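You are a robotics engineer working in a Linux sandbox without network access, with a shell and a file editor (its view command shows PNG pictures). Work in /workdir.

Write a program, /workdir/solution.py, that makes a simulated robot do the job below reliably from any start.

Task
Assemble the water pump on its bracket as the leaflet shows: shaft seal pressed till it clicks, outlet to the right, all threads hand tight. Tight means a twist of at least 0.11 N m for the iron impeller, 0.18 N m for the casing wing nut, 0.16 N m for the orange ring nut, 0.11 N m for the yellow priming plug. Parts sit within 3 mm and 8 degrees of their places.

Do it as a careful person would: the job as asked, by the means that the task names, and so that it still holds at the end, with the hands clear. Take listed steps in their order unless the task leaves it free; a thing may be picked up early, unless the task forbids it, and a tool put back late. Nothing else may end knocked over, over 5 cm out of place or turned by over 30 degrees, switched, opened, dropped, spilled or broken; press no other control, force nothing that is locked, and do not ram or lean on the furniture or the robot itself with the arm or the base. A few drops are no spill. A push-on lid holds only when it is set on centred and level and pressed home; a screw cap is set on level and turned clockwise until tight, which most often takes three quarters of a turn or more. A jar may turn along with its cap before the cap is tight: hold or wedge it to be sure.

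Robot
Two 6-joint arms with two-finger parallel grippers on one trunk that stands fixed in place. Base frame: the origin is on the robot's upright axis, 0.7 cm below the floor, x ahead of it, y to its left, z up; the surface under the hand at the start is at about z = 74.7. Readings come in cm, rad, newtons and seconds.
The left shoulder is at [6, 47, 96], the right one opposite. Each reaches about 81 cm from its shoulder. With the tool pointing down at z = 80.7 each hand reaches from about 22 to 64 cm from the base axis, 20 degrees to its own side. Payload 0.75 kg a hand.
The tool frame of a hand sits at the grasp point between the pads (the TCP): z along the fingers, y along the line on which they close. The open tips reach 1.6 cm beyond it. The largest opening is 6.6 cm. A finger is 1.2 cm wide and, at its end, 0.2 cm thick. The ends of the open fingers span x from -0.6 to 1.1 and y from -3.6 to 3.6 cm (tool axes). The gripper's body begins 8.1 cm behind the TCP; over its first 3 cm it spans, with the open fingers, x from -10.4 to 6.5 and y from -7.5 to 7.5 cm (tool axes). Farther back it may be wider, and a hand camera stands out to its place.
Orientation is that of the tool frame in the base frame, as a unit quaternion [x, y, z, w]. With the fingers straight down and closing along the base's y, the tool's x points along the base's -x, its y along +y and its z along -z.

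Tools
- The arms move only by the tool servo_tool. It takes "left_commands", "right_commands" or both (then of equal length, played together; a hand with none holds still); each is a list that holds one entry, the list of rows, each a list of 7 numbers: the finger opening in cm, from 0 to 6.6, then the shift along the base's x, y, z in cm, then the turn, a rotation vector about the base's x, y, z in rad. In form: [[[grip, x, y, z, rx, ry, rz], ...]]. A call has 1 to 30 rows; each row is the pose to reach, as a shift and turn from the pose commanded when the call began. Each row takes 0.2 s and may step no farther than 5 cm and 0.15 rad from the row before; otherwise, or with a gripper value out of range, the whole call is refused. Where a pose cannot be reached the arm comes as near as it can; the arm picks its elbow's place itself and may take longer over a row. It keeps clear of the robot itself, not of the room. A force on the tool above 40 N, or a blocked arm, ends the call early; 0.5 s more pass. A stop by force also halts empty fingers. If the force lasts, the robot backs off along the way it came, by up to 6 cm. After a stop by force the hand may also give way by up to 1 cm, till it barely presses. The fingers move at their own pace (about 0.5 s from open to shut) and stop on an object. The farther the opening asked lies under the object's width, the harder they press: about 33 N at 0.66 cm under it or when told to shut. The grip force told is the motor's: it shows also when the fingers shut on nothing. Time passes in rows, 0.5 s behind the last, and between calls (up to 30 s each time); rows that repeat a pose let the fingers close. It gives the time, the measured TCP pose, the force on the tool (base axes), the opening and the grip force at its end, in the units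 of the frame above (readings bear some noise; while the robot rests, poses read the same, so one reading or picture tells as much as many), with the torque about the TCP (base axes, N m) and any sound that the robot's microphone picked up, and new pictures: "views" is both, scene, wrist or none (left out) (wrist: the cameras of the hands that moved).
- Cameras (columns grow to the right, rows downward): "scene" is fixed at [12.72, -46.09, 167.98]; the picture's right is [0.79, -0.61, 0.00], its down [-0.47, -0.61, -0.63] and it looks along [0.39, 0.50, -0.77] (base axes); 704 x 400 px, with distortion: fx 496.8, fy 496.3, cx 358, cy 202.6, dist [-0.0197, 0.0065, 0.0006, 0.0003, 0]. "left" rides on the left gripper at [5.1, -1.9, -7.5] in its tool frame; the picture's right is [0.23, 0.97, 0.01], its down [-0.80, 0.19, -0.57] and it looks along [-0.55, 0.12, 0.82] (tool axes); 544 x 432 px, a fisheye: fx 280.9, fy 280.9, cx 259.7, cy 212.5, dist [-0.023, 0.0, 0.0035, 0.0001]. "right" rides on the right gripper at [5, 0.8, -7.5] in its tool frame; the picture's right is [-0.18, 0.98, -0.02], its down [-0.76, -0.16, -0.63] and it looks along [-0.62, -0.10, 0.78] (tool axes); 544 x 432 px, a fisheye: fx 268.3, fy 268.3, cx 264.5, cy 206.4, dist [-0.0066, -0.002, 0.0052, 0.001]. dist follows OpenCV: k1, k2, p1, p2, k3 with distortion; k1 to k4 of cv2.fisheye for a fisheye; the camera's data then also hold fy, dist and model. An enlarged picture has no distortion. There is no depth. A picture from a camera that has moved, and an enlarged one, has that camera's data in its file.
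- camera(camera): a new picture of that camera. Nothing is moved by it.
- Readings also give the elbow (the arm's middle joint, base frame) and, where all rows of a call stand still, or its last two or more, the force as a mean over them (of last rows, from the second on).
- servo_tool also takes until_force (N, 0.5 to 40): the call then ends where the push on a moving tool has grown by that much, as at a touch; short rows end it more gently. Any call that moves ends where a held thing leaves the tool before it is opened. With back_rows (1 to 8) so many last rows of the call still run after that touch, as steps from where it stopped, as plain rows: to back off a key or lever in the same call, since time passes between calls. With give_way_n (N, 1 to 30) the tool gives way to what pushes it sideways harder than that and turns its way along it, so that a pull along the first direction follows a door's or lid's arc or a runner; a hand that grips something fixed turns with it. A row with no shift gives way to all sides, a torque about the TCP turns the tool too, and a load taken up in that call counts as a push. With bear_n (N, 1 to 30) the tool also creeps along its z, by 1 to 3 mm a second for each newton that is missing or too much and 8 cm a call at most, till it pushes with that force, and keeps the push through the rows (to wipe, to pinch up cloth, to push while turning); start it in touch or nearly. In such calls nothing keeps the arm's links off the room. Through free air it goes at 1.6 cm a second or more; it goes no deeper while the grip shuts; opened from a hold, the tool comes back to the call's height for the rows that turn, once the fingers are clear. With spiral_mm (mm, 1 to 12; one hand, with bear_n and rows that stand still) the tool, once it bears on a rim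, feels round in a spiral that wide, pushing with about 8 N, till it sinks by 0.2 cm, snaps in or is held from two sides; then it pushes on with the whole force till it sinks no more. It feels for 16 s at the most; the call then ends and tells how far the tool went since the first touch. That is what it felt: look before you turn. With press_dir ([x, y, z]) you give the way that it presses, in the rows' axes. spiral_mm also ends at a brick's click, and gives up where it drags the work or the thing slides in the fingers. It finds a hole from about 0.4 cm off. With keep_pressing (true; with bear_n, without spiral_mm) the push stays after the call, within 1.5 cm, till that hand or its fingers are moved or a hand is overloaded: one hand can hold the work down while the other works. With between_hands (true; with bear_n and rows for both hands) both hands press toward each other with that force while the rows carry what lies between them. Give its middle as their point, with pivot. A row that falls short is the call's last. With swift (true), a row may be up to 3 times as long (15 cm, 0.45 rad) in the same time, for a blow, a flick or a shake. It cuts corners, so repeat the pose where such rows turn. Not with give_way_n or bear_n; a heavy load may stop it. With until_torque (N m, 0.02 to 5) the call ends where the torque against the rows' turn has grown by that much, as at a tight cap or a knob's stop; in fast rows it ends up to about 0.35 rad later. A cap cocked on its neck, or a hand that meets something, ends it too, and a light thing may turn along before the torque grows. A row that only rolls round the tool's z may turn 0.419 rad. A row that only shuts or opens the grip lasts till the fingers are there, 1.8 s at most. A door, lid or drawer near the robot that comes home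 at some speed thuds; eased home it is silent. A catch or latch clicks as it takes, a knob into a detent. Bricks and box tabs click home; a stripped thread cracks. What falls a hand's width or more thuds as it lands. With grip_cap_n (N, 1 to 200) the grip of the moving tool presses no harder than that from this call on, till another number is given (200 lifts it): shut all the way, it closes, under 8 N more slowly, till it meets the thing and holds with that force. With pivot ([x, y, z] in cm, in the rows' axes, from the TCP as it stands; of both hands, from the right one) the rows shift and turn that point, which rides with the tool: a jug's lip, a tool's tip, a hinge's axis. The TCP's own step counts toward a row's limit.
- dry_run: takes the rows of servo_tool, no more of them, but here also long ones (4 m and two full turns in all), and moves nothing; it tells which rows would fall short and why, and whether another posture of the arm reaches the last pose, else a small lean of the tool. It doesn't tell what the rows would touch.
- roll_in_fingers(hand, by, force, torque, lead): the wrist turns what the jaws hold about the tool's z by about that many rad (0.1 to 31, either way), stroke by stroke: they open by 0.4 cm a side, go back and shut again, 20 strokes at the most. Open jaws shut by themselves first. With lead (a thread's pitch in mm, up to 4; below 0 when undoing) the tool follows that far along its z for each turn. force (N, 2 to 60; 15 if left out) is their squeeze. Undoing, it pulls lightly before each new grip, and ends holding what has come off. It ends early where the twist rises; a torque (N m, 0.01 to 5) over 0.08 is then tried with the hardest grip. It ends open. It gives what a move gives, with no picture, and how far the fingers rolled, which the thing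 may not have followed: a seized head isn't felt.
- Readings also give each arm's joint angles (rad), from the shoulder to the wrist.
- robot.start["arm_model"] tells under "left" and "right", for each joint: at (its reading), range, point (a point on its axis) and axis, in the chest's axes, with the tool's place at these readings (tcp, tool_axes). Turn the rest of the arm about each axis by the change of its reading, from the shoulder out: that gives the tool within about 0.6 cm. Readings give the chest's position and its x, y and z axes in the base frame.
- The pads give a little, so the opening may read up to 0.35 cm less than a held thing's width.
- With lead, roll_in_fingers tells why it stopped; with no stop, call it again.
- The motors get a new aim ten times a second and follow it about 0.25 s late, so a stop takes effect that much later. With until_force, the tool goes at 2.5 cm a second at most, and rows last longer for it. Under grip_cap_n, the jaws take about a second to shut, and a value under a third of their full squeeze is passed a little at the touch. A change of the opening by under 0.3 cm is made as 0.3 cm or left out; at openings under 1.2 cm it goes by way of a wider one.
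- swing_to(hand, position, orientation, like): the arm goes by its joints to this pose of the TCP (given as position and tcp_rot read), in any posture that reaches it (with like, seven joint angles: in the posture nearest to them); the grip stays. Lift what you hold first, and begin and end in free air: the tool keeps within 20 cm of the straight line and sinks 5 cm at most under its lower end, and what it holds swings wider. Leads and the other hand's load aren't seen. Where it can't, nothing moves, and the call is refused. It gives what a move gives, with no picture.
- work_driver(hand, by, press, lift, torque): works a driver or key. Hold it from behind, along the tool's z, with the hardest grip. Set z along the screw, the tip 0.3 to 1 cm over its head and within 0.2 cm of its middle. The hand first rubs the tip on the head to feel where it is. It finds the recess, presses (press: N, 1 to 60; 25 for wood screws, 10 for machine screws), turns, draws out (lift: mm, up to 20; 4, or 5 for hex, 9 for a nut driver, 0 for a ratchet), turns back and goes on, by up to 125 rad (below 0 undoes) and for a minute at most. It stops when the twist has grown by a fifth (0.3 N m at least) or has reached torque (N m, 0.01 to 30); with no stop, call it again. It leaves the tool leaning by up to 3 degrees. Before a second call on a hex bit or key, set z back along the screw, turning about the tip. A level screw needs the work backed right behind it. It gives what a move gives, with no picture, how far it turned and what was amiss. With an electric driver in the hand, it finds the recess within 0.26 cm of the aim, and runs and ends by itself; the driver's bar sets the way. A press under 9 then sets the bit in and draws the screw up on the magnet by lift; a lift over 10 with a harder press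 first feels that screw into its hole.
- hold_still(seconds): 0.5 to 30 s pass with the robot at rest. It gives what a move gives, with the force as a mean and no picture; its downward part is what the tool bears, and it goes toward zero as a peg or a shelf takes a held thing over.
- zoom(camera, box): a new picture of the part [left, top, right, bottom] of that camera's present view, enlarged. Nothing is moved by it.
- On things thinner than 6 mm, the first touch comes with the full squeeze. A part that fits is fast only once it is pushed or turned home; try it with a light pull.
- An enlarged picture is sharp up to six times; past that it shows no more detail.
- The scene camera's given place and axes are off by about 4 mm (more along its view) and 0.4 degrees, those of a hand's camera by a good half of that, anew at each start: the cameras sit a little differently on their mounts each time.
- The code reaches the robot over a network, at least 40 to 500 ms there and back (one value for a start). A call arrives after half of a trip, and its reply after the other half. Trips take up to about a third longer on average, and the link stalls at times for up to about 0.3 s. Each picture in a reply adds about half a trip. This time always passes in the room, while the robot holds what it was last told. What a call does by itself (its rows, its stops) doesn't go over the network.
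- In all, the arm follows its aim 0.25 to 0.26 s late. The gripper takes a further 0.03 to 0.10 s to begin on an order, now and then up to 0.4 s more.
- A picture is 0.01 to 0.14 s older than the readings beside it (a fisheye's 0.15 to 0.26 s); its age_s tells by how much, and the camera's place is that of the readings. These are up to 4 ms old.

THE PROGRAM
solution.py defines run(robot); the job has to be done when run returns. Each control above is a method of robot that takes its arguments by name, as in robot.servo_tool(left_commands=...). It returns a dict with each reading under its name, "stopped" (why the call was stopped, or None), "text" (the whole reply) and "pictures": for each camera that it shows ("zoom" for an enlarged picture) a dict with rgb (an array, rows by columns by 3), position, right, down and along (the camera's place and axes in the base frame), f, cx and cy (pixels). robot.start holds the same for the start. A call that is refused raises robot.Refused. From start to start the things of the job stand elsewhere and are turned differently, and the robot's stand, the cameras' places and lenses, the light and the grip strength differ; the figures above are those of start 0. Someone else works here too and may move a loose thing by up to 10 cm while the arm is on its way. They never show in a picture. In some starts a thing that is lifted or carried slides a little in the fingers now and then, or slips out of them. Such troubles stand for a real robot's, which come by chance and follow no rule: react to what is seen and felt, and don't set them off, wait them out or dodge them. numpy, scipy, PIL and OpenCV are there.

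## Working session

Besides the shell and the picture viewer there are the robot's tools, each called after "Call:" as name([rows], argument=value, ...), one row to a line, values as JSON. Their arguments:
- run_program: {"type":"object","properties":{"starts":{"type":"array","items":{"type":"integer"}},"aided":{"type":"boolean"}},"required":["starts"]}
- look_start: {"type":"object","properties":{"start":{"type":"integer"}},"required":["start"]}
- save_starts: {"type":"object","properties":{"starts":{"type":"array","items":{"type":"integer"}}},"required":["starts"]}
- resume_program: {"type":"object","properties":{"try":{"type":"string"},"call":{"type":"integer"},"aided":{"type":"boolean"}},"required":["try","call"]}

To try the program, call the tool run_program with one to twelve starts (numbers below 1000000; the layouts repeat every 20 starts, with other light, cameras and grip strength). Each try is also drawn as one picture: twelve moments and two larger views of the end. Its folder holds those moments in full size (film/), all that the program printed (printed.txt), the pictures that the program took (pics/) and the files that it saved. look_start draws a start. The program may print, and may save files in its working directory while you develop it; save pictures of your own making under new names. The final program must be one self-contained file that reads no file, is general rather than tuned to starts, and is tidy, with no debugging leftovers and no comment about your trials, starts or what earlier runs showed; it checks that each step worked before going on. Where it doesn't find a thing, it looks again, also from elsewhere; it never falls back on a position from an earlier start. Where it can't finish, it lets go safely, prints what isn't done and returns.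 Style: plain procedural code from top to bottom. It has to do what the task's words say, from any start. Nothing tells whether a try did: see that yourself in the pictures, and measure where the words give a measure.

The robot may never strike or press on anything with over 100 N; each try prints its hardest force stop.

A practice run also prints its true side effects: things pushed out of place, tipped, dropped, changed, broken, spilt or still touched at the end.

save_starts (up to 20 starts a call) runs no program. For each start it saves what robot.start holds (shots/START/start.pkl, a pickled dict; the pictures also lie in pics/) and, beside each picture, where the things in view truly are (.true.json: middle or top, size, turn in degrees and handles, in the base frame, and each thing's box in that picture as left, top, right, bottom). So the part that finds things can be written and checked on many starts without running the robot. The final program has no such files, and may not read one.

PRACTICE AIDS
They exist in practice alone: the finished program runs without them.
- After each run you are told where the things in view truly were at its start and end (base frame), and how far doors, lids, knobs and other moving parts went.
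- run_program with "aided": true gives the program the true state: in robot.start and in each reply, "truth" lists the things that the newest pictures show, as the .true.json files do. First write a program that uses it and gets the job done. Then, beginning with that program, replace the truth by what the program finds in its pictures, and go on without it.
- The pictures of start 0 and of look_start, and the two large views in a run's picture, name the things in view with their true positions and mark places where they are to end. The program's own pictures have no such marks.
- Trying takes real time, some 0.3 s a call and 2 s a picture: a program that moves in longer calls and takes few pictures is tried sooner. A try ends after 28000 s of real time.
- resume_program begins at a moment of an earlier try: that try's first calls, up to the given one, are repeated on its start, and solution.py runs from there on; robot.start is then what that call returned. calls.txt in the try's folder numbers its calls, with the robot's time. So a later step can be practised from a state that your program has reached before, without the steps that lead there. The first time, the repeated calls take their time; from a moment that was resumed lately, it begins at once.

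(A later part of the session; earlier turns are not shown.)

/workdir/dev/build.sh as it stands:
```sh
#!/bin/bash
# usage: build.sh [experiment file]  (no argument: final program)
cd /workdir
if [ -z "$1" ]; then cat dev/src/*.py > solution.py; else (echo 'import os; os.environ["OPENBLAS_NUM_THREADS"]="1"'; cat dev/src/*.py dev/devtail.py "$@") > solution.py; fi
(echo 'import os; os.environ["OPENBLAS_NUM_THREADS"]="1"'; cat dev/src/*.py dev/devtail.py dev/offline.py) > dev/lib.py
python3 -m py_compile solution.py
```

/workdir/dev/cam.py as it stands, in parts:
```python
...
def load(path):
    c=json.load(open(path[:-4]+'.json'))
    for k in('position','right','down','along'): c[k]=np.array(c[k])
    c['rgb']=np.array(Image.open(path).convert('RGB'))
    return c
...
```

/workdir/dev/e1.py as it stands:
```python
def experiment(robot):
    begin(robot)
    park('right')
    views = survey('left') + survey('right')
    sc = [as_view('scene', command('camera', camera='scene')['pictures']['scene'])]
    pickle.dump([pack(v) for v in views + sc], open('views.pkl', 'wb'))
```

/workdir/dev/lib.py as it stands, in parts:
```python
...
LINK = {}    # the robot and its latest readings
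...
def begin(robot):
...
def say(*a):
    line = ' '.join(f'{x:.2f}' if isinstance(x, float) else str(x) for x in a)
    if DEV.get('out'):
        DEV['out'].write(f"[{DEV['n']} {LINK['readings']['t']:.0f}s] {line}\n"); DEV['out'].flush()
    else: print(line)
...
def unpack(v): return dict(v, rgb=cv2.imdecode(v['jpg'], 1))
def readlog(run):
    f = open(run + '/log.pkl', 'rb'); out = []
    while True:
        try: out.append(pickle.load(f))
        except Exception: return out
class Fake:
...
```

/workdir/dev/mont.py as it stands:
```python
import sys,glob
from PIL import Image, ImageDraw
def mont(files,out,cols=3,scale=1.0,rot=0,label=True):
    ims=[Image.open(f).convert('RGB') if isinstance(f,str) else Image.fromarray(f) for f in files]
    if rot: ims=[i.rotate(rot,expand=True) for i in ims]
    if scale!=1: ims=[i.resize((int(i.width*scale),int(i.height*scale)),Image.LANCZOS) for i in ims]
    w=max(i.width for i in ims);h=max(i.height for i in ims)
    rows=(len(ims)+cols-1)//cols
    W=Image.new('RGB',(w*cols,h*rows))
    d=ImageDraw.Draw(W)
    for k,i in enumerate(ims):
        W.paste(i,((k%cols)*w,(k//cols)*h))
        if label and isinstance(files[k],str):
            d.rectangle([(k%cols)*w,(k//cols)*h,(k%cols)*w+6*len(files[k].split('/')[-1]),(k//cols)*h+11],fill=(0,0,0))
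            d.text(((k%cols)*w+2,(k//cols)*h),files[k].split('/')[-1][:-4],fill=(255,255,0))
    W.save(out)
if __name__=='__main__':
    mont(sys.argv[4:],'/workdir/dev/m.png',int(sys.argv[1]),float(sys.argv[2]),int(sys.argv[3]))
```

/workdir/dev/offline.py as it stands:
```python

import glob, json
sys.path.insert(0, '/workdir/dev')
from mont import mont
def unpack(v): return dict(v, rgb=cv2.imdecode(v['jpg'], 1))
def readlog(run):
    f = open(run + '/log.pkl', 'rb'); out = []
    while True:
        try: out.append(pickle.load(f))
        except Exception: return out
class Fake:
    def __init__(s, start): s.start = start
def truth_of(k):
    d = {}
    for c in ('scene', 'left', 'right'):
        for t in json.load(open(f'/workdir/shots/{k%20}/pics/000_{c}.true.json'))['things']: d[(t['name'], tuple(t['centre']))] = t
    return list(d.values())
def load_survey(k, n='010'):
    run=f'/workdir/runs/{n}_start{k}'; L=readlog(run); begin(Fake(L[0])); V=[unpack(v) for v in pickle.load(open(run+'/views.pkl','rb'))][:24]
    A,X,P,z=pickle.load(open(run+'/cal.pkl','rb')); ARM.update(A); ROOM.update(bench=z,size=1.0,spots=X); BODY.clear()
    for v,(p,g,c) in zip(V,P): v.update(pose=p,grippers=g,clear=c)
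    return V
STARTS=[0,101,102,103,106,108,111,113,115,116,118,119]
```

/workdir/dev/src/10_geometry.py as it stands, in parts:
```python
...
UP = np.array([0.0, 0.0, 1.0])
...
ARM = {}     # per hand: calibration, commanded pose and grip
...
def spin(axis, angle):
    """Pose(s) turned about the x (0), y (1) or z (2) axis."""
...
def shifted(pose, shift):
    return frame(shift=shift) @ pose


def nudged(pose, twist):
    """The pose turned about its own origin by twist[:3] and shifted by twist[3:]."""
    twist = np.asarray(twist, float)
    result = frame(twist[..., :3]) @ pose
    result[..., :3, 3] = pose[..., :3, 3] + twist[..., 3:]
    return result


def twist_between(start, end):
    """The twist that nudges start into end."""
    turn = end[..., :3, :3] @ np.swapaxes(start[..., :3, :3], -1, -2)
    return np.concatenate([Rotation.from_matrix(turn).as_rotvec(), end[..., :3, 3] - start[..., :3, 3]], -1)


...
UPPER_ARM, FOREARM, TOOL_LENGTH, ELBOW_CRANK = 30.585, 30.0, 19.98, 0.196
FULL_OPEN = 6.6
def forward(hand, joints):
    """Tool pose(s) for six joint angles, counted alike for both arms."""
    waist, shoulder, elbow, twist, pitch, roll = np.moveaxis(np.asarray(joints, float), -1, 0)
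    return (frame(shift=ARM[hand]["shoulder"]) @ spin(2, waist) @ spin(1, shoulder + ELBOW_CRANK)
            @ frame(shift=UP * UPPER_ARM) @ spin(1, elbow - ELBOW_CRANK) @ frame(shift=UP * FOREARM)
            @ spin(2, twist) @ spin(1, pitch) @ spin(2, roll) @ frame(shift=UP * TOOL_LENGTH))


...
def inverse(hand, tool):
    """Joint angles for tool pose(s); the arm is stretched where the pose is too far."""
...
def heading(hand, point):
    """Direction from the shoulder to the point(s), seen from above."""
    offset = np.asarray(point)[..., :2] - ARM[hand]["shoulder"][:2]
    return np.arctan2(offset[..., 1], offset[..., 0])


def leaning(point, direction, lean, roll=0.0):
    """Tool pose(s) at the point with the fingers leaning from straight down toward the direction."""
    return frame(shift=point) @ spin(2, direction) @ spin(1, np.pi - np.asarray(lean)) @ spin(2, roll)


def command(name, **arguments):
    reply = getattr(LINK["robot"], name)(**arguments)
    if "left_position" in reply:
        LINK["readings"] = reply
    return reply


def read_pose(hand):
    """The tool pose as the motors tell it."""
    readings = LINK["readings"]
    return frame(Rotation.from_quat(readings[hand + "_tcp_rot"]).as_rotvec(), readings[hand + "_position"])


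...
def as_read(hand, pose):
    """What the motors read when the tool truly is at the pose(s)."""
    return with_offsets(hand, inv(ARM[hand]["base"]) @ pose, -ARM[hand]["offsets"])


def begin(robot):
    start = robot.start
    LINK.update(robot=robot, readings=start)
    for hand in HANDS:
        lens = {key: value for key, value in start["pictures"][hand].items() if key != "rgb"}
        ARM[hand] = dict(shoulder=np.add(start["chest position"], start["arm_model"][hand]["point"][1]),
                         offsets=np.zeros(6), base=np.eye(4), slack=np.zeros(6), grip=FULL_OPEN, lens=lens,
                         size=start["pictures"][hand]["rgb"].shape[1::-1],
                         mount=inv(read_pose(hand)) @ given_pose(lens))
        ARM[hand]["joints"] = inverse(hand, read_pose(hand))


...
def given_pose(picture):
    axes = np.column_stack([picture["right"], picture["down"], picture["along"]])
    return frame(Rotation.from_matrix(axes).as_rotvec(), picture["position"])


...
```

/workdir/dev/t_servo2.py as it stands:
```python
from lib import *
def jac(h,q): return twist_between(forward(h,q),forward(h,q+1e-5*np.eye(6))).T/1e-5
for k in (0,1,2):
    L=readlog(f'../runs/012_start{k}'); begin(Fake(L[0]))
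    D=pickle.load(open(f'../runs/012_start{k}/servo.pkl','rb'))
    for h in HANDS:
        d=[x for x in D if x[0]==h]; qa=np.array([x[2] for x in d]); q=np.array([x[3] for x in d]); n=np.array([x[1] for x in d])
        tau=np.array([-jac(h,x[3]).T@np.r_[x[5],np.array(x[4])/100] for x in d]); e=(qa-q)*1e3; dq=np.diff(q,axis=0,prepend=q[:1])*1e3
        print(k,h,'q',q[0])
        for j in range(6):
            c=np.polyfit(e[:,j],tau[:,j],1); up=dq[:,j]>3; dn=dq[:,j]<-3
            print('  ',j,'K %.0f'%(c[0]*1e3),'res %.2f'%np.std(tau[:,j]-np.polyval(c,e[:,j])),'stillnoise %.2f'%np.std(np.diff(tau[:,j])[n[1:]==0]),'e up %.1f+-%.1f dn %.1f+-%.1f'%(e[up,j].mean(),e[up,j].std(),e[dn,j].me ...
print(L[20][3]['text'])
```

View /workdir/start0/pics/000_scene.png

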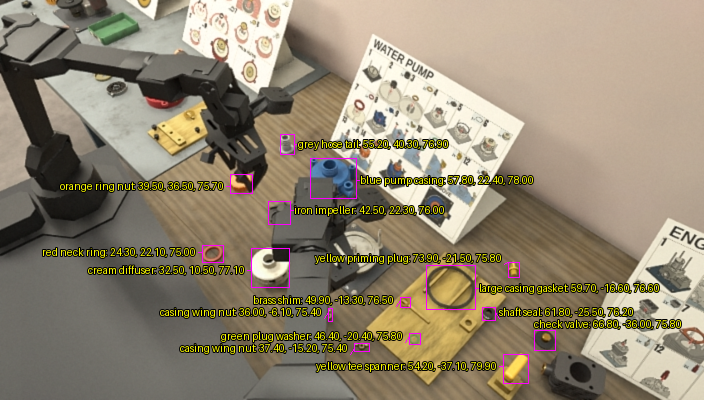

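```bash
cd /workdir/dev; cat > t_show.py <<'E'
from lib import *
A,out=pickle.load(open('../runs/011_start0/views.pkl','rb'))
print([(i,v['tag'],v['camera'][0]) for i,v in enumerate(out)])
sel=[int(a) for a in sys.argv[1:]]
mont([cv2.resize(unpack(out[i])['rgb'],(480,400) if out[i].get('model')=='fisheye' else (400,400),interpolation=cv2.INTER_AREA) for i in sel],'m.png',4)
E
python3 t_show.py 3 4 5 13 15 21 22 24; cat ../runs/012_start0/calls.txt | head -5; python3 - <<'E'
import sys; sys.path.insert(0,'/workdir/dev')
from lib import *
L=readlog('/workdir/runs/012_start0'); print(L[20][3]['text']); print(L[20][3].keys()); print(L[0]['arm_model']['left'])
E
```

```text
[(0, 'bracket', 'l'), (1, 'bracket', 'l'), (2, 'shaft', 'l'), (3, 'bracket', 'l'), (4, 'bracket', 'l'), (5, 'shaft', 'l'), (6, 'bracket', 'l'), (7, 'bracket', 'l'), (8, 'shaft', 'l'), (9, 'bracket', 'l'), (10, 'bracket', 'l'), (11, 'shaft', 'l'), (12, 'finger', 'l'), (13, 'tip', 'l'), (14, 'tip', 'l'), (15, 'finger', 'l'), (16, 'tip', 'l'), (17, 'tip', 'l'), (18, 'finger', 'l'), (19, 'tip', 'l'), (20, 'tip', 'l'), (21, 'finger', 'l'), (22, 'tip', 'l'), (23, 'tip', 'l'), (24, 'casing', 'l'), (25, 'casing', 'l'), (26, 'casing', 'l'), (27, 'diffuser', 'l'), (28, 'red', 'l'), (29, 'impeller', 'l'), (30, 'bracket', 'r'), (31, 'bracket', 'r'), (32, 'shaft', 'r'), (33, 'bracket', 'r'), (34, 'bracket', 'r'), (35, 'shaft', 'r'), (36, 'bracket', 'r'), (37, 'bracket', 'r'), (38, 'shaft', 'r'), (39, 'finger', 'r'), (40, 'tip', 'r'), (41, 'tip', 'r'), (42, 'finger', 'r'), (43, 'tip', 'r'), (44, 'tip', 'r'), (45, 'finger', 'r'), (46, 'tip', 'r'), (47, 'tip', 'r'), (48, 'finger', 'r'), (49, 'tip', 'r'), (50, 'tip', 'r'), (51, 'nut', 'r'), (52, 'nut', 'r'), (53, 'nut', 'r'), (54, 'valve', 'r'), (55, 'gasket', 'r'), (56,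 'gripper', 'l'), (57, 'gripper', 'l'), (58, 'gripper', 'l'), (59, 'gripper', 'l'), (60, 'gripper', 'l'), (61, 'gripper', 'l'), (62, 'gripper', 'l'), (63, 'gripper', 'l'), (64, 'gripper', 'l'), (65, 'gripper', 'l'), (66, 'gripper', 'l'), (67, 'gripper', 'l')]
1 2.9 s servo_tool
2 5.3 s servo_tool
3 6.1 s servo_tool
4 7.7 s hold_still
5 8.5 s servo_tool
t: 21.6
left_position: [30.11, 46.81, 102.24]
left_tcp_rot: [0.0, 0.999, -0.007, 0.046]
left_contact_force: [7.0, -1.3, 3.7]
left_moment: [0.04, 0.23, 0.03]
left_finger_gap: 6.6
left_gripper_force: 0.1
left_joint angles: [-0.005, -0.443, 0.0, 2.131, 0.016, 1.361, -0.009]
left_elbow: [-1.5, 46.99, 125.69]
right_position: [47.48, -4.65, 87.4]
right_tcp_rot: [-0.369, 0.91, 0.088, 0.165]
right_contact_force: [-4.9, -4.9, 2.3]
right_moment: [-0.17, 0.28, -0.04]
right_finger_gap: 6.6
right_gripper_force: 0.1
right_joint angles: [0.785, 0.682, 0.0, 1.211, 0.044, 0.874, -0.007]
right_elbow: [22.71, -30.41, 115.5]
right joints allow a turn about the tool's z of: [2.967, -2.967]
chest position: [0.02, -0.02, 96.0]
chest axes: [[1.0, 0.0, 0.0], [0.0, 1.0, 0.0], [0.0, 0.0, 1.0]]
dict_keys(['stopped', 'text', 't', 'left_position', 'left_tcp_rot', 'left_contact_force', 'left_moment', 'left_finger_gap', 'left_gripper_force', 'left_joint angles', 'left_elbow', 'right_position', 'right_tcp_rot', 'right_contact_force', 'right_moment', 'right_finger_gap', 'right_gripper_force', 'right_joint angles', 'right_elbow', "right joints allow a turn about the tool's z of", 'chest position', 'chest axes', 'pictures'])
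{'at': [0.89884, 0.24714, 0.0, 1.32017, -0.00035, 1.59104, 0.89535], 'range': [[-3.05433, 3.05433], [-1.81514, 1.22173], [0.0, 0.0], [0.03491, 3.10669], [-3.05433, 3.05433], [-1.8326, 2.19911], [-3.05433, 3.05433]], 'point': [[6.0, 47.0, -4.81], [6.0, 47.0, 0.0], [6.0, 47.0, 0.0], [14.16, 36.74, 27.63], [26.62, 21.09, 27.7], [32.84, 13.26, 27.74], [32.73, 13.4, 17.26]], 'axis': [[0.0, 0.0, -1.0], [0.7826, 0.6226, 0.0], [0.0, 0.0, 0.0], [0.7826, 0.6226, 0.0], [-0.6226, 0.7826, -0.0035], [0.7826, 0.6226, 0.0003], [0.0102, -0.0134, 0.9999]], 'slides': [False, False, False, False, False, False, False], 'tcp': [32.64, 13.53, 7.76], 'tool_axes': [[-1.0, 0.0025, 0.0095], [0.0026, 0.9999, 0.0134], [-0.0094, 0.0134, -0.9999]]}
```

View /workdir/dev/m.png

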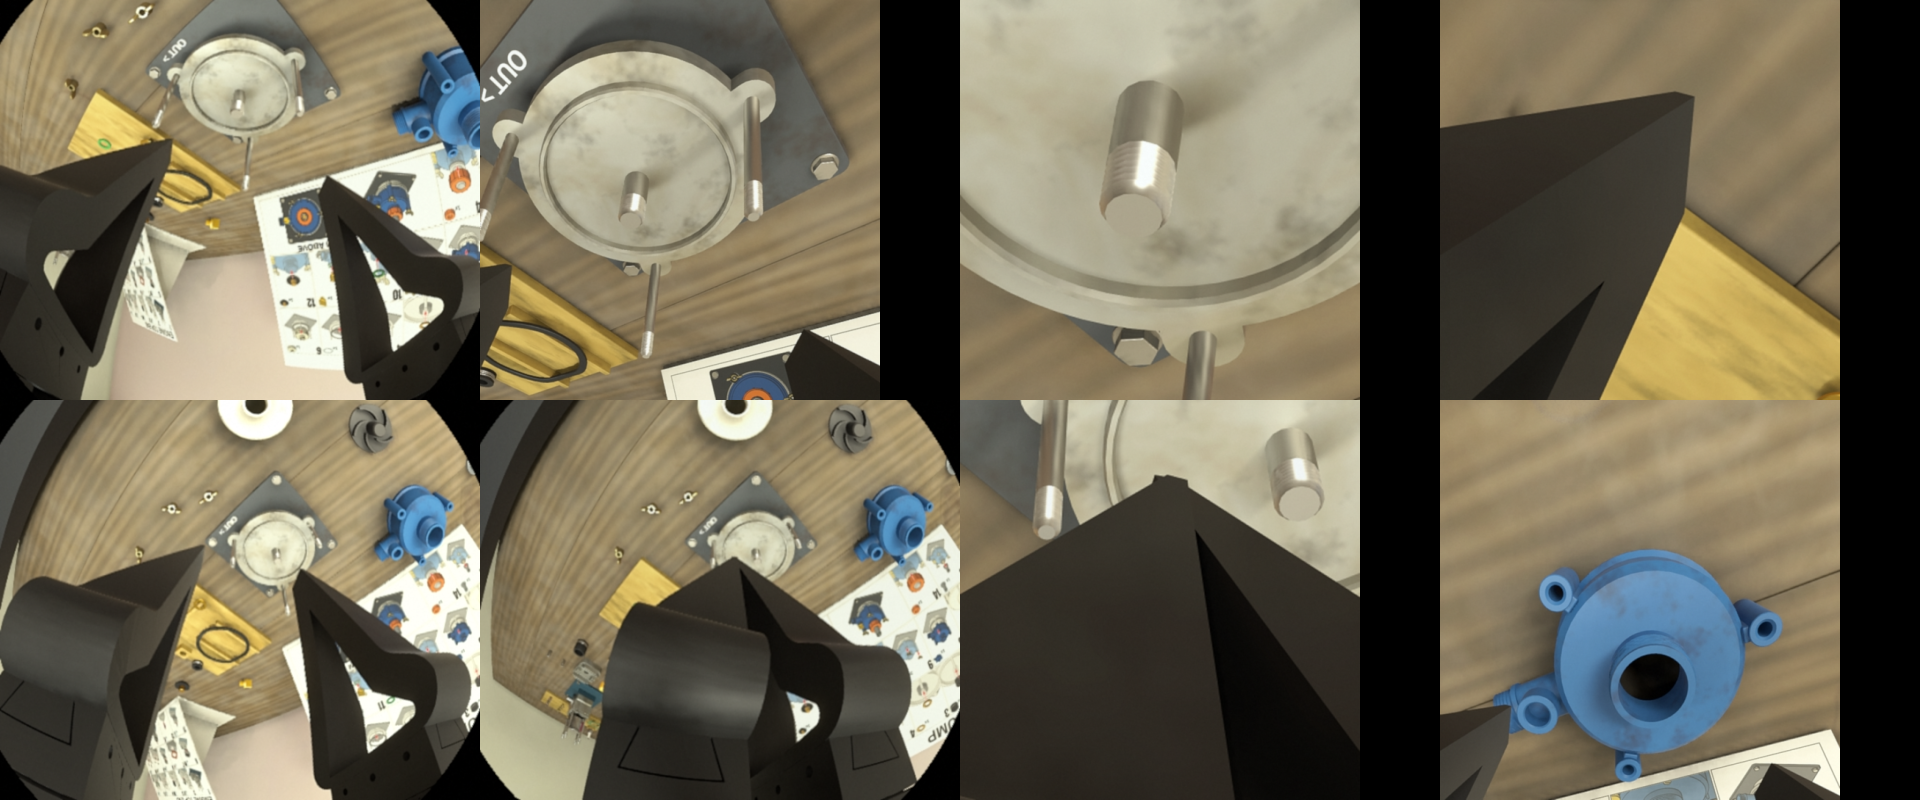

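```bash
cd /workdir/dev; python3 t_servo2.py | head -22; cat > t_servo3.py <<'E'
from lib import *
import matplotlib; matplotlib.use('Agg'); import matplotlib.pyplot as plt
fig,ax=plt.subplots(2,4,figsize=(18,8))
for r,(k,h) in enumerate([(0,'right'),(1,'left')]):
    L=readlog(f'../runs/012_start{k}'); begin(Fake(L[0]))
    D=pickle.load(open(f'../runs/012_start{k}/servo.pkl','rb'))
    d=[x for x in D if x[0]==h]; qa=np.array([x[2] for x in d]); q=np.array([x[3] for x in d]); n=np.array([x[1] for x in d])
    print('creep',np.diff(q,axis=0)[n[1:]==0].std(0)*1e3)
    for c,j in enumerate((0,1,2,4)): ax[r,c].plot((qa[:,j]-qa[0,j])*1e3,(q[:,j]-qa[0,j])*1e3,'.-',lw=.5); ax[r,c].grid()
plt.tight_layout(); plt.savefig('m.png',dpi=80)
E
python3 t_servo3.py
```

```text
0 left q [-0.66  0.27  1.85 -0.02  0.83  0.03]
   0 K 49 res 0.21 stillnoise 0.17 e up -6.6+-2.0 dn -10.4+-2.0 tau up 0.14+-0.23 dn -0.09+-0.21
   1 K 79 res 0.79 stillnoise 0.27 e up 13.1+-2.6 dn -10.8+-2.2 tau up 0.25+-0.86 dn -1.51+-0.65
   2 K 276 res 1.36 stillnoise 0.34 e up -2.5+-2.9 dn -8.8+-2.8 tau up 1.62+-1.01 dn -2.13+-0.71
   3 K 1 res 0.10 stillnoise 0.08 e up 22.9+-2.6 dn 25.2+-2.9 tau up 0.06+-0.09 dn -0.03+-0.08
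   4 K 112 res 0.96 stillnoise 0.14 e up -8.7+-3.7 dn -8.6+-3.9 tau up 0.07+-1.05 dn 0.04+-0.98
   5 K 0 res 0.04 stillnoise 0.03 e up -26.1+-4.4 dn -25.3+-3.5 tau up -0.02+-0.04 dn 0.03+-0.04
0 right q [ 0.76  0.67  1.18  0.03  0.87 -0.02]
   0 K 38 res 0.33 stillnoise 0.30 e up 7.7+-1.4 dn 5.8+-1.2 tau up 0.08+-0.30 dn 0.02+-0.34
   1 K 86 res 1.09 stillnoise 0.37 e up 4.6+-2.6 dn -28.8+-2.0 tau up 0.71+-1.29 dn -1.93+-1.04
   2 K 128 res 1.94 stillnoise 0.30 e up -0.8+-5.7 dn -1.2+-4.5 tau up 1.79+-1.68 dn -1.90+-1.33
   3 K 3 res 0.10 stillnoise 0.05 e up -25.3+-2.8 dn -25.1+-3.3 tau up 0.05+-0.09 dn -0.06+-0.08
   4 K 44 res 1.38 stillnoise 0.13 e up -8.5+-3.2 dn -7.4+-5.1 tau up -0.36+-1.11 dn 0.72+-1.64
   5 K 3 res 0.05 stillnoise 0.02 e up 20.6+-4.0 dn 22.0+-3.9 tau up -0.00+-0.06 dn 0.02+-0.05
1 left q [-0.66  0.26  1.87 -0.02  0.83  0.01]
   0 K 18 res 0.22 stillnoise 0.23 e up -6.2+-1.1 dn -8.9+-1.1 tau up 0.09+-0.15 dn -0.01+-0.14
   1 K 56 res 0.68 stillnoise 0.19 e up 12.0+-3.7 dn -9.3+-2.4 tau up 0.11+-0.66 dn -0.85+-0.52
   2 K 256 res 1.29 stillnoise 0.15 e up -4.5+-2.6 dn -9.4+-2.5 tau up 2.04+-0.89 dn -1.70+-0.92
   3 K 5 res 0.09 stillnoise 0.08 e up 20.8+-2.3 dn 20.8+-2.1 tau up 0.02+-0.08 dn -0.06+-0.08
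   4 K 33 res 1.05 stillnoise 0.10 e up -5.9+-3.4 dn -6.7+-3.7 tau up -0.03+-1.07 dn -0.13+-1.20
   5 K 0 res 0.04 stillnoise 0.03 e up -20.0+-3.3 dn -20.3+-4.0 tau up -0.01+-0.04 dn 0.02+-0.04
1 right q [ 0.76  0.67  1.17  0.03  0.86 -0.03]Traceback (most recent call last):
  File "/workdir/dev/t_servo3.py", line 2, in <module>
    import matplotlib; matplotlib.use('Agg'); import matplotlib.pyplot as plt
    ^^^^^^^^^^^^^^^^^
ModuleNotFoundError: No module named 'matplotlib'
```

```bash
cd /workdir/dev; cat >> offline.py <<'E'
def plot(series, size=(480,360), title=''):
    im=np.full((size[1],size[0],3),255,np.uint8); P=np.vstack([np.c_[x,y] for x,y in series]); lo,hi=P.min(0),P.max(0)+1e-9
    for n,(x,y) in enumerate(series):
        p=((np.c_[x,y]-lo)/(hi-lo)*[size[0]-20,-(size[1]-40)]+[10,size[1]-15]).astype(np.int32); c=[(0,0,200),(200,0,0),(0,150,0),(0,0,0)][n%4]
        cv2.polylines(im,[p],False,c,1,cv2.LINE_AA)
        for q in p: cv2.circle(im,tuple(map(int,q)),2,c,-1)
    cv2.putText(im,f'{title} x {lo[0]:.2f}..{hi[0]:.2f} y {lo[1]:.2f}..{hi[1]:.2f}',(5,14),0,.45,(0,0,0),1,cv2.LINE_AA); return im
E
./build.sh e1.py; cat > t_servo3.py <<'E'
from lib import *
ims=[]
for r,(k,h) in enumerate([(0,'right'),(1,'left')]):
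    L=readlog(f'../runs/012_start{k}'); begin(Fake(L[0]))
    D=pickle.load(open(f'../runs/012_start{k}/servo.pkl','rb'))
    d=[x for x in D if x[0]==h]; qa=np.array([x[2] for x in d]); q=np.array([x[3] for x in d]); n=np.array([x[1] for x in d])
    print('creep',np.diff(q,axis=0)[n[1:]==0].std(0)*1e3)
    for c,j in enumerate((0,1,2)): ims.append(plot([((qa[:,j]-qa[0,j])*1e3,(q[:,j]-qa[0,j])*1e3)],title=f'{h}{j}'))
mont(ims,'m.png',3)
E
python3 t_servo3.py
```

```text
creep [0.5  0.29 0.69 0.56 1.14 1.16]
creep [0.13 0.3  0.53 0.25 0.78 0.25]cat: e1.py: No such file or directory
```

View /workdir/dev/m.png

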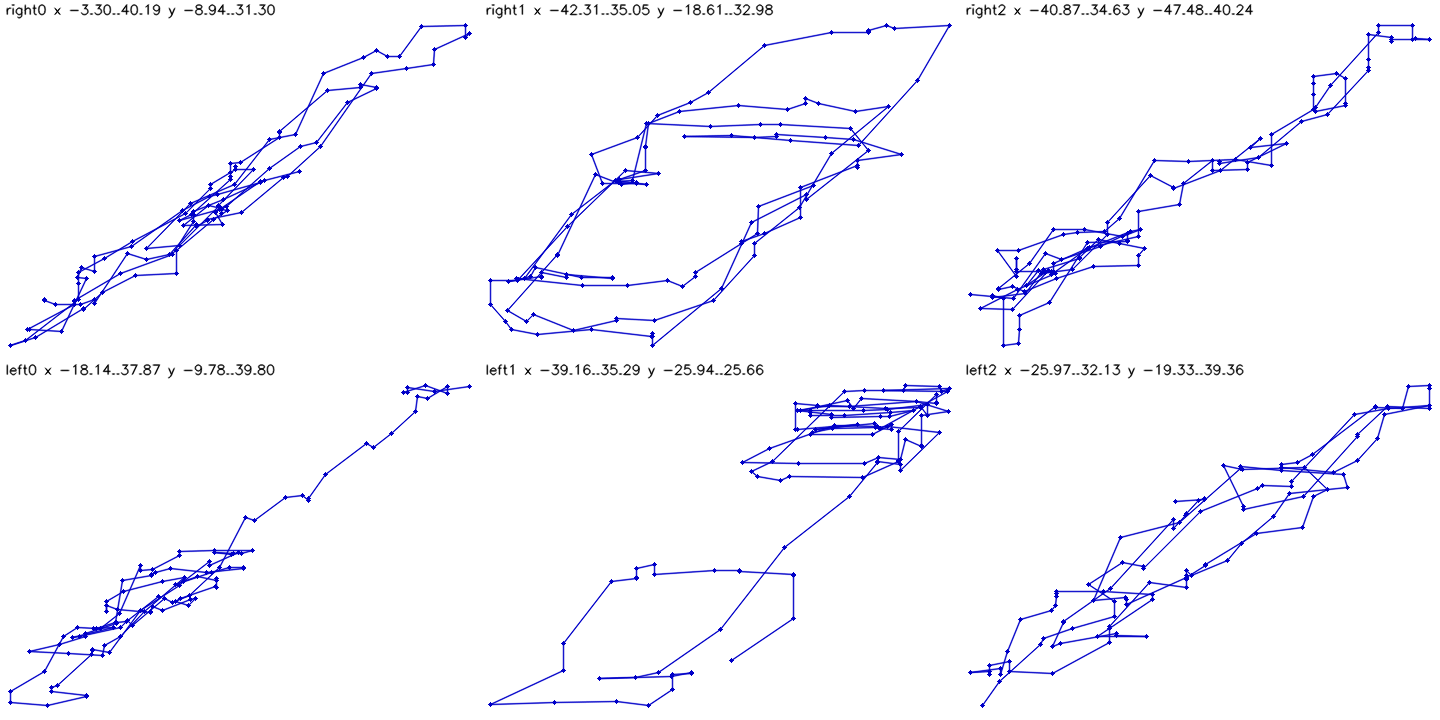

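```bash
cd /workdir/dev; python3 - <<'E'
import re
p='src/10_geometry.py'; s=open(p).read()
s=s.replace('''                         mount=inv(read_pose(hand)) @ given_pose(lens))
        ARM[hand]["joints"] = inverse(hand, read_pose(hand))
''','''                         mount=inv(read_pose(hand)) @ given_pose(lens), aim=read_pose(hand))
''')
open(p,'w').write(s)
E
cat > src/20_motion.py <<'E'


# ---------------------------------------------------------------- motion

def joints_now(hand):
    return inverse(hand, read_pose(hand))


def joints_for(hand, pose):
    return inverse(hand, as_read(hand, pose))


def lag_of(joints):
    """How far friction keeps each moving joint behind its aim."""
    load = 0.59 * np.sin(joints[1] + ELBOW_CRANK) + 0.34 * np.sin(joints[1] + joints[2]) + 0.03
    return np.array([0.0015, 0.021 * abs(load), 0.002, 0, 0, 0])


def play(hand, aims, grip=None, **options):
    """Command a run of aims, one a row, with one finger opening for all or for each."""
    arm = ARM[hand]
    aims = np.reshape(aims, (-1, 4, 4))
    grips = np.clip(np.ones(len(aims)) * (arm["grip"] if grip is None else grip), 0, FULL_OPEN)
    for first in range(0, len(aims), 30):
        part = slice(first, first + 30)
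        twists = twist_between(arm["aim"], aims[part])
        rows = np.c_[grips[part], twists[:, 3:], twists[:, :3]].round(6).tolist()
        reply = command("servo_tool", **{hand + "_commands": [rows]}, **options)
        arm.update(aim=read_pose(hand) if reply["stopped"] else aims[part][-1], grip=rows[-1][0])
        if reply["stopped"]:
            break
    return reply


def paced(poses, pace):
    """Thin a dense run of poses out to rows of at most that many cm, easing in and out."""
    steps = twist_between(poses[:-1], poses[1:])
    cost = np.maximum(norm(steps[:, :3], axis=1) / 0.13, norm(steps[:, 3:], axis=1) / pace)
    along = np.r_[0, np.cumsum(cost)]
    ease = min(0.4, along[-1] / 3)
    marks = np.linspace(ease, along[-1] - ease, int(np.ceil(along[-1] - 2 * ease)) + 1)
    return poses[np.r_[np.searchsorted(along, marks) if along[-1] > 0.5 else [], len(poses) - 1].astype(int)]


def with_slack(hand, path):
    """The aims under which the joints follow the path in spite of their friction."""
    slack, aims = ARM[hand]["slack"], []
    for joints, step in zip(path, np.diff(path, axis=0, prepend=path[:1])):
        slack = np.clip(slack + 10 * step, -lag_of(joints), lag_of(joints))
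        aims.append(joints + slack)
    return np.array(aims)


def follow(hand, stations, grip=None, pace=4.0, trust=1.0, **options):
    """Move the joints through the stations; then shift the believed aim by that share of what was missed."""
    arm = ARM[hand]
    stations = np.vstack([joints_now(hand), stations])
    path = np.vstack([np.linspace(a, b, 2 + int(abs(b - a).max() / 0.003)) for a, b in zip(stations, stations[1:])])
    aims = with_slack(hand, path)
    lead_in = np.linspace(inverse(hand, arm["aim"]), aims[0], 50)
    reply = play(hand, paced(forward(hand, np.vstack([lead_in, aims])), pace), grip, **options)
    arm["slack"] = aims[-1] - path[-1]
    if not reply["stopped"]:
        arm["aim"] = nudged(arm["aim"], trust * twist_between(forward(hand, path[-1]), read_pose(hand)))
    return reply


def swing(hand, goal, grip=None, pace=4.0):
    """Go to a true pose by the joints."""
    return follow(hand, joints_for(hand, goal), grip, pace)


def park(hand):
    point = ARM[hand]["shoulder"] + [24, 0, 6]
    swing(hand, leaning(point, 0.0, 0.1))
E
cat > e4.py <<'E'
def experiment(robot):
    begin(robot)
    park('right'); hand = 'left'
    P = np.array([30, -10, 82.]); G = leaning(P, heading(hand, P), 0.35)
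    R = spin(2, heading(hand, P))[:3, :3]
    swing(hand, shifted(G, UP * 6), 0.0)
    def err(G):
        t = twist_between(G, read_pose(hand)); return np.r_[t[3:] @ R * 10, t[:3] @ R * 1e3]
    follow(hand, joints_for(hand, G), pace=1); say('first', err(G))
    for tag, up, pace in (('bob', 0.5, 0.5), ('bobfast', 0.5, 1.5), ('bob1', 1.0, 0.5)):
        E = []
        for i in range(12):
            follow(hand, joints_for(hand, shifted(G, [UP * up, UP * 0])), pace=pace, trust=1 / (i + 2) if tag == 'bob' else 0); E.append(err(G))
        say(tag, np.mean(E, 0), np.std(E, 0))
    for step in (0.0, 0.005, 0.02, 0.05):
        E = []
        for i in range(12):
            a = read_pose(hand); play(hand, shifted(ARM[hand]['aim'], R @ [0, step, -step])); E.append(err(a))
        say('tiny', step, np.mean(E, 0), np.std(E, 0))
    for mode in ('shoulder', 'cart', 'bear'):
        swing(hand, shifted(G, UP * 2)); follow(hand, joints_for(hand, shifted(G, -UP * 3)), pace=1)
        for i in range(14):
            z = read_pose(hand)[2, 3]; play(hand, shifted(ARM[hand]['aim'], -UP * 0.4))
            if read_pose(hand)[2, 3] > z - 0.12: break
        a = read_pose(hand); say(mode, 'touch', a[:3, 3])
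        for i in range(3 if mode == 'bear' else 12):
            if mode == 'shoulder': r = play(hand, forward(hand, inverse(hand, ARM[hand]['aim']) + np.outer([.5, 1, 1, 1], [0, 0.015, 0, 0, 0, 0])))
            elif mode == 'cart': r = play(hand, shifted(ARM[hand]['aim'], np.outer([.5, 1, 1, 1], -0.8 * UP)))
            else: r = play(hand, [ARM[hand]['aim']] * 12, bear_n=(4, 12, 22)[i], press_dir=[0, 0, -1], keep_pressing=True)
            say(mode, err(a), 'F', np.array(r[hand + '_contact_force']) @ R, np.array(r[hand + '_moment']) @ R, 'e', (inverse(hand, ARM[hand]['aim']) - joints_now(hand)) * 1e3, r['stopped'])
            if r['stopped'] or r[hand + '_contact_force'][2] > 30: break
        say(r['text'][-300:])
    swing(hand, shifted(G, UP * 6))
E
cd ..; dev/build.sh dev/e4.py
```

```text
(no output)
```

Call:
run_program(starts=[0,20])

```text
start 0: the program ran to its end; ended at 200 s after 126 calls; force stops 2, the hardest at 40 N; side effects: none; picture: runs/013_start0/film.png
truly, at the start (base frame, cm): brass shim middle [49.9, -13.3, 76.5], turned -85.0 degrees; cream diffuser middle [32.5, 10.5, 77.1], turned -14.0 degrees; red neck ring middle [24.3, 22.1, 75.0]; large casing gasket middle [59.7, -16.6, 76.6], turned -84.0 degrees; blue pump casing middle [57.8, 22.4, 78.0], turned -81.0 degrees; check valve middle [66.8, -36.0, 75.8], turned 68.0 degrees; grey hose tail middle [55.2, 40.3, 76.9], turned -66.0 degrees; green plug washer middle [46.4, -20.4, 75.8], turned -61.0 degrees; shaft seal middle [61.8, -25.5, 76.2], turned 6.0 degrees; iron impeller middle [42.5, 22.3, 76.0], turned -14.0 degrees; casing wing nut middle [36.0, -6.1, 75.4], turned 39.0 degrees; casing wing nut middle [38.0, -1.1, 75.4], turned 82.0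 degrees; casing wing nut middle [37.4, -15.2, 75.4], turned 139.0 degrees; orange ring nut middle [39.5, 36.5, 75.7], turned 112.0 degrees; yellow priming plug middle [73.9, -21.5, 75.8], turned -130.0 degrees; yellow tee spanner middle [54.2, -37.1, 79.9], turned 8.0 degrees
truly, at the end (base frame, cm): brass shim middle [49.9, -13.3, 76.5], turned -85.0 degrees; cream diffuser middle [32.5, 10.5, 77.1], turned -14.0 degrees; red neck ring middle [24.3, 22.1, 75.0]; large casing gasket middle [59.7, -16.6, 76.6], turned -84.0 degrees; blue pump casing middle [57.8, 22.4, 78.0], turned -81.0 degrees; check valve middle [66.8, -36.0, 75.8], turned 68.0 degrees; grey hose tail middle [55.2, 40.3, 76.9], turned -66.0 degrees; green plug washer middle [46.4, -20.4, 75.8], turned -61.0 degrees; shaft seal middle [61.8, -25.5, 76.2], turned 6.0 degrees; iron impeller middle [42.5, 22.3, 76.0], turned -14.0 degrees; casing wing nut middle [36.0, -6.1, 75.4], turned 39.0 degrees; casing wing nut middle [38.0, -1.1, 75.4], turned 82.0 degrees; casing wing nut middle [37.4, -15.2, 75.4], turned 139.0 degrees; orange ring nut middle [39.5, 36.5, 75.7], turned 112.0 degrees; yellow priming plug middle [73.9, -21.5, 75.8], turned -130.0 degrees; dowel sleeve middle [41.2, -54.9, 75.5], turned -58.0 degrees
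real 89 cpu 1 pics 0

start 20: the program ran to its end; ended at 216 s after 130 calls; force stops 2, the hardest at 42 N; side effects: none; picture: runs/013_start20/film.png
truly, at the start (base frame, cm): brass shim middle [49.9, -13.3, 76.5], turned -85.0 degrees; cream diffuser middle [32.5, 10.5, 77.1], turned -14.0 degrees; red neck ring middle [24.3, 22.1, 75.0]; large casing gasket middle [59.7, -16.6, 76.6], turned -84.0 degrees; blue pump casing middle [57.8, 22.4, 78.0], turned -81.0 degrees; check valve middle [66.8, -36.0, 75.8], turned 68.0 degrees; grey hose tail middle [55.2, 40.3, 76.9], turned -66.0 degrees; green plug washer middle [46.4, -20.4, 75.8], turned -61.0 degrees; shaft seal middle [61.8, -25.5, 76.2], turned 6.0 degrees; iron impeller middle [42.5, 22.3, 76.0], turned -14.0 degrees; casing wing nut middle [36.0, -6.1, 75.4], turned 39.0 degrees; casing wing nut middle [38.0, -1.1, 75.4], turned 82.0 degrees; casing wing nut middle [37.4, -15.2, 75.4], turned 139.0 degrees; orange ring nut middle [39.5, 36.5, 75.7], turned 112.0 degrees; yellow priming plug middle [73.9, -21.5, 75.8], turned -130.0 degrees; dowel sleeve middle [41.2, -54.9, 75.5], turned -58.0 degrees
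truly, at the end (base frame, cm): brass shim middle [49.9, -13.3, 76.5], turned -85.0 degrees; cream diffuser middle [32.5, 10.5, 77.1], turned -14.0 degrees; red neck ring middle [24.3, 22.1, 75.0]; large casing gasket middle [59.7, -16.6, 76.6], turned -84.0 degrees; blue pump casing middle [57.8, 22.4, 78.0], turned -81.0 degrees; check valve middle [66.8, -36.0, 75.8], turned 68.0 degrees; grey hose tail middle [55.2, 40.3, 76.9], turned -66.0 degrees; green plug washer middle [46.4, -20.4, 75.8], turned -61.0 degrees; shaft seal middle [61.8, -25.5, 76.2], turned 6.0 degrees; iron impeller middle [42.5, 22.3, 76.0], turned -14.0 degrees; casing wing nut middle [36.0, -6.1, 75.4], turned 39.0 degrees; casing wing nut middle [38.0, -1.1, 75.4], turned 82.0 degrees; casing wing nut middle [37.4, -15.2, 75.4], turned 139.0 degrees; orange ring nut middle [39.5, 36.5, 75.7], turned 112.0 degrees; yellow priming plug middle [73.9, -21.5, 75.8], turned -130.0 degrees; dowel sleeve middle [41.2, -54.9, 75.5], turned -58.0 degrees
real 96 cpu 1 pics 0
```

```bash
cd /workdir; grep -v -e '^right' -e '^chest' -e '^left' runs/013_start0/out.txt | cut -c1-200; head -8 runs/013_start20/out.txt
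```

```text
[3 8s] first [ 1.14 -0.37  2.5  -1.33 -8.02  0.71]
[15 46s] bob [ 0.09 -0.28  0.22  0.28 -1.72  0.15] [1.13 0.44 1.59 1.95 4.09 3.55]
[27 66s] bobfast [-0.21 -0.08 -0.45  1.46  1.38 -2.27] [0.96 0.33 1.56 0.82 3.79 2.7 ]
[39 112s] bob1 [ 0.29 -0.1   1.11  1.06 -3.83  0.24] [0.48 0.54 0.73 0.97 2.73 2.7 ]
[51 122s] tiny 0.00 [ 0.    0.   -0.02  0.    0.    0.  ] [0.   0.   0.06 0.   0.   0.  ]
[63 132s] tiny 0.01 [-0.1  -0.01 -0.24  0.08  0.48  0.11] [0.3  0.09 0.42 0.68 1.46 0.29]
[75 142s] tiny 0.02 [ 0.    0.12 -0.09 -0.03 -0.25 -0.1 ] [0.16 0.15 0.13 0.1  0.83 0.33]
[87 151s] tiny 0.05 [-0.01  0.6  -0.53 -0.15 -0.07  0.07] [0.27 0.44 0.73 0.61 2.3  1.3 ]
[97 162s] shoulder touch [29.74 -9.83 76.23]
[98 163s] shoulder [ 0.18 -0.08 -0.4   2.06 -1.84 -5.26] F [-5.39 -0.44 14.6 ] [-0.08  0.27  0.03] e [-0.6  43.14 -7.51  0.43 -0.44 -3.85] None
[99 164s] shoulder [ 0.32 -0.02 -0.5   3.69 -0.74 -4.97] F [-17.57   0.78  23.6 ] [-0.07  0.43  0.02] e [-0.1  56.83 -4.91 -2.21 -2.82 -1.76] None
[100 166s] shoulder [ 1.31 -1.53  0.3   0.96 -0.2  -5.46] F [ 6.45 -0.65 -1.5 ] [-0.08  0.09  0.  ] e [0. 0. 0. 0. 0. 0.] stopped in row 4 (left hand): the force on the tool passed its limit at 40 N (
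[100 166s] 67]
stops so far: 1, the hardest at 40 N
stopped in row 4 (left hand): the force on the tool passed its limit at 40 N (the readings are from after the stop); the commanded pose is now the measured one
[110 176s] cart touch [30.03 -9.77 76.2 ]
[111 178s] cart [ 1.3  -0.    0.    0.17 -7.39 -1.11] F [-20.31   0.2   20.9 ] [0.07 0.48 0.  ] e [ -1.37  48.21 -13.44  -1.01  -8.26  -4.98] None
[112 179s] cart [  3.41  -0.14   0.3   -1.49 -15.57  -1.42] F [ 8.48 -0.21 -0.7 ] [ 0.08  0.21 -0.03] e [0. 0. 0. 0. 0. 0.] stopped in row 4 (left hand): the force on the tool passed its limit at 40 N
[112 179s] 67]
stops so far: 2, the hardest at 40 N
stopped in row 4 (left hand): the force on the tool passed its limit at 40 N (the readings are from after the stop); the commanded pose is now the measured one
[122 189s] bear touch [30.07 -9.93 76.21]
[123 192s] bear [0. 0. 0. 0. 0. 0.] F [-5.62  0.3   8.5 ] [0.05 0.21 0.  ] e [ 0.69 28.75 -2.24  4.79 -9.34 -9.22] None
[124 195s] bear [ 0.17  0.15  0.    1.09 -1.64  0.19] F [-15.66  -0.35  15.4 ] [ 0.1   0.08 -0.03] e [ 0.82 29.08 -3.32  3.18 -6.93 -8.14] None
[125 198s] bear [ 0.71  0.14 -0.1   1.63 -6.01  0.3 ] F [-21.45  -0.19  23.6 ] [0.04 0.45 0.  ] e [ 1.03 29.42 -5.48  2.36 -0.73 -7.45] None
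[125 198s] -0.021, -0.445, 0.0, 2.128, 0.019, 1.368, -0.021]
stops so far: 2, the hardest at 40 N
[3 8s] first [  1.49   1.22   5.1   -4.61 -10.19   0.11]
[15 46s] bob [-0.63 -0.42 -0.48  0.89 -0.62  0.66] [1.18 0.45 1.57 1.32 4.7  2.68]
[27 69s] bobfast [ 0.13 -0.15 -0.9   0.95 -2.29 -2.85] [0.87 0.36 1.19 1.48 3.22 2.47]
[39 116s] bob1 [ 0.38  0.11 -0.03  1.01 -0.82 -1.62] [0.93 0.22 1.05 1.35 3.96 2.14]
[51 126s] tiny 0.00 [ 0.01 -0.    0.    0.    0.    0.  ] [0.03 0.01 0.   0.   0.   0.  ]
[63 137s] tiny 0.01 [ 0.02 -0.03 -0.08 -0.05 -0.23 -0.01] [0.23 0.06 0.41 0.35 1.33 0.06]
[75 149s] tiny 0.02 [ 0.03  0.15 -0.18  0.18  0.08 -0.2 ] [0.14 0.34 0.62 1.15 1.07 0.63]
[87 160s] tiny 0.05 [ 0.1   0.49 -0.29  0.04 -0.36  0.01] [0.28 0.44 0.66 0.44 1.86 0.49]
```

```bash
cd /workdir/dev; cat > t1.py <<'E'
from lib import *
np.set_printoptions(precision=1)
for k in (0,20):
    L=readlog(f'../runs/013_start{k}'); begin(Fake(L[0])); Q=[]
    for n,name,a,r in L[1:]:
        LINK['readings']=r; Q.append(joints_now('left'))
    d=np.diff(Q,axis=0)[50:86]*1e3
    for j in range(6): print(j,' '.join(f'{x:.1f}' if abs(x)>.25 else '.' for x in d[:,j]))
E
python3 t1.py
```

```text
0 . . . . . . 0.8 -0.5 . . -0.8 . . . 0.7 . . . . 0.7 . 0.5 . 0.6 1.0 0.8 0.6 2.2 . 1.7 0.5 1.0 0.9 1.0 1.8 2.2
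1 . . 0.8 . . . 1.0 -0.4 . . 1.6 . . . . -0.8 . . . 0.3 0.4 . . 0.3 . 1.5 . 0.4 . 2.3 3.4 1.9 0.4 -2.0 . 1.0
2 . . 2.2 . . . . 1.9 . . -0.9 . . . 1.3 2.3 . . . -0.5 . 1.8 . . . . . 0.6 . -1.6 -0.3 3.0 -0.8 6.1 . -1.2
3 . . -0.3 . . . -1.8 1.6 . . 2.5 . . . -1.3 . . . . -0.3 . -0.3 . -0.3 -0.4 -1.8 -0.3 -1.8 . 1.7 -1.5 . -0.4 -2.3 -0.8 -0.7
4 . . 1.6 . . . 0.9 -3.2 . . 0.4 . . . -4.2 -1.5 . . . . -0.6 -1.6 . . 0.3 0.3 . -3.7 . 0.7 1.2 -4.8 0.4 -9.8 . 0.6
5 . . -1.2 . . . 1.7 -1.3 . . -2.0 . . . 2.5 0.3 . . . 0.9 . 0.7 . 0.7 1.2 1.7 0.7 3.1 . -0.3 4.0 -1.8 1.1 3.4 2.2 1.5
0 . . . -0.5 . . . . . . . . . -0.7 -0.4 . . . . . 2.2 . 1.9 . 1.9 . 1.6 . 1.8 0.4 . 0.4 2.6 1.1 0.8 .
1 . . . -0.7 . 1.6 . . . . . . . . . . . . 0.4 0.4 4.2 . 0.3 . -1.1 . 0.8 . -1.2 3.2 1.2 0.3 2.7 0.4 1.0 .
2 . . . 1.0 . 1.5 . . . . . . . . . . . . . -0.7 -1.1 . -1.0 . 2.9 -0.7 -2.2 . 3.7 -2.7 . . 1.2 -1.1 -2.4 .
3 . . . 0.9 . -1.5 . . . . . . . 3.3 1.6 . . . . . -3.8 . -0.8 . -1.6 1.5 -0.7 . -1.8 0.8 . . -0.4 -1.3 -0.3 .
4 . . . -4.7 . -1.4 . . . . . . . -0.5 -1.6 . . . -0.6 0.4 . . 0.7 . -4.5 -1.1 1.4 . -5.6 2.5 -1.3 -0.5 -1.2 -2.0 1.4 .
5 . . . -1.0 . 0.8 . . . . . . . 0.4 -1.3 . . . . . 4.2 . 2.3 . 2.7 -0.8 1.9 . 3.8 -1.1 . 0.5 2.8 1.7 0.9 .
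```

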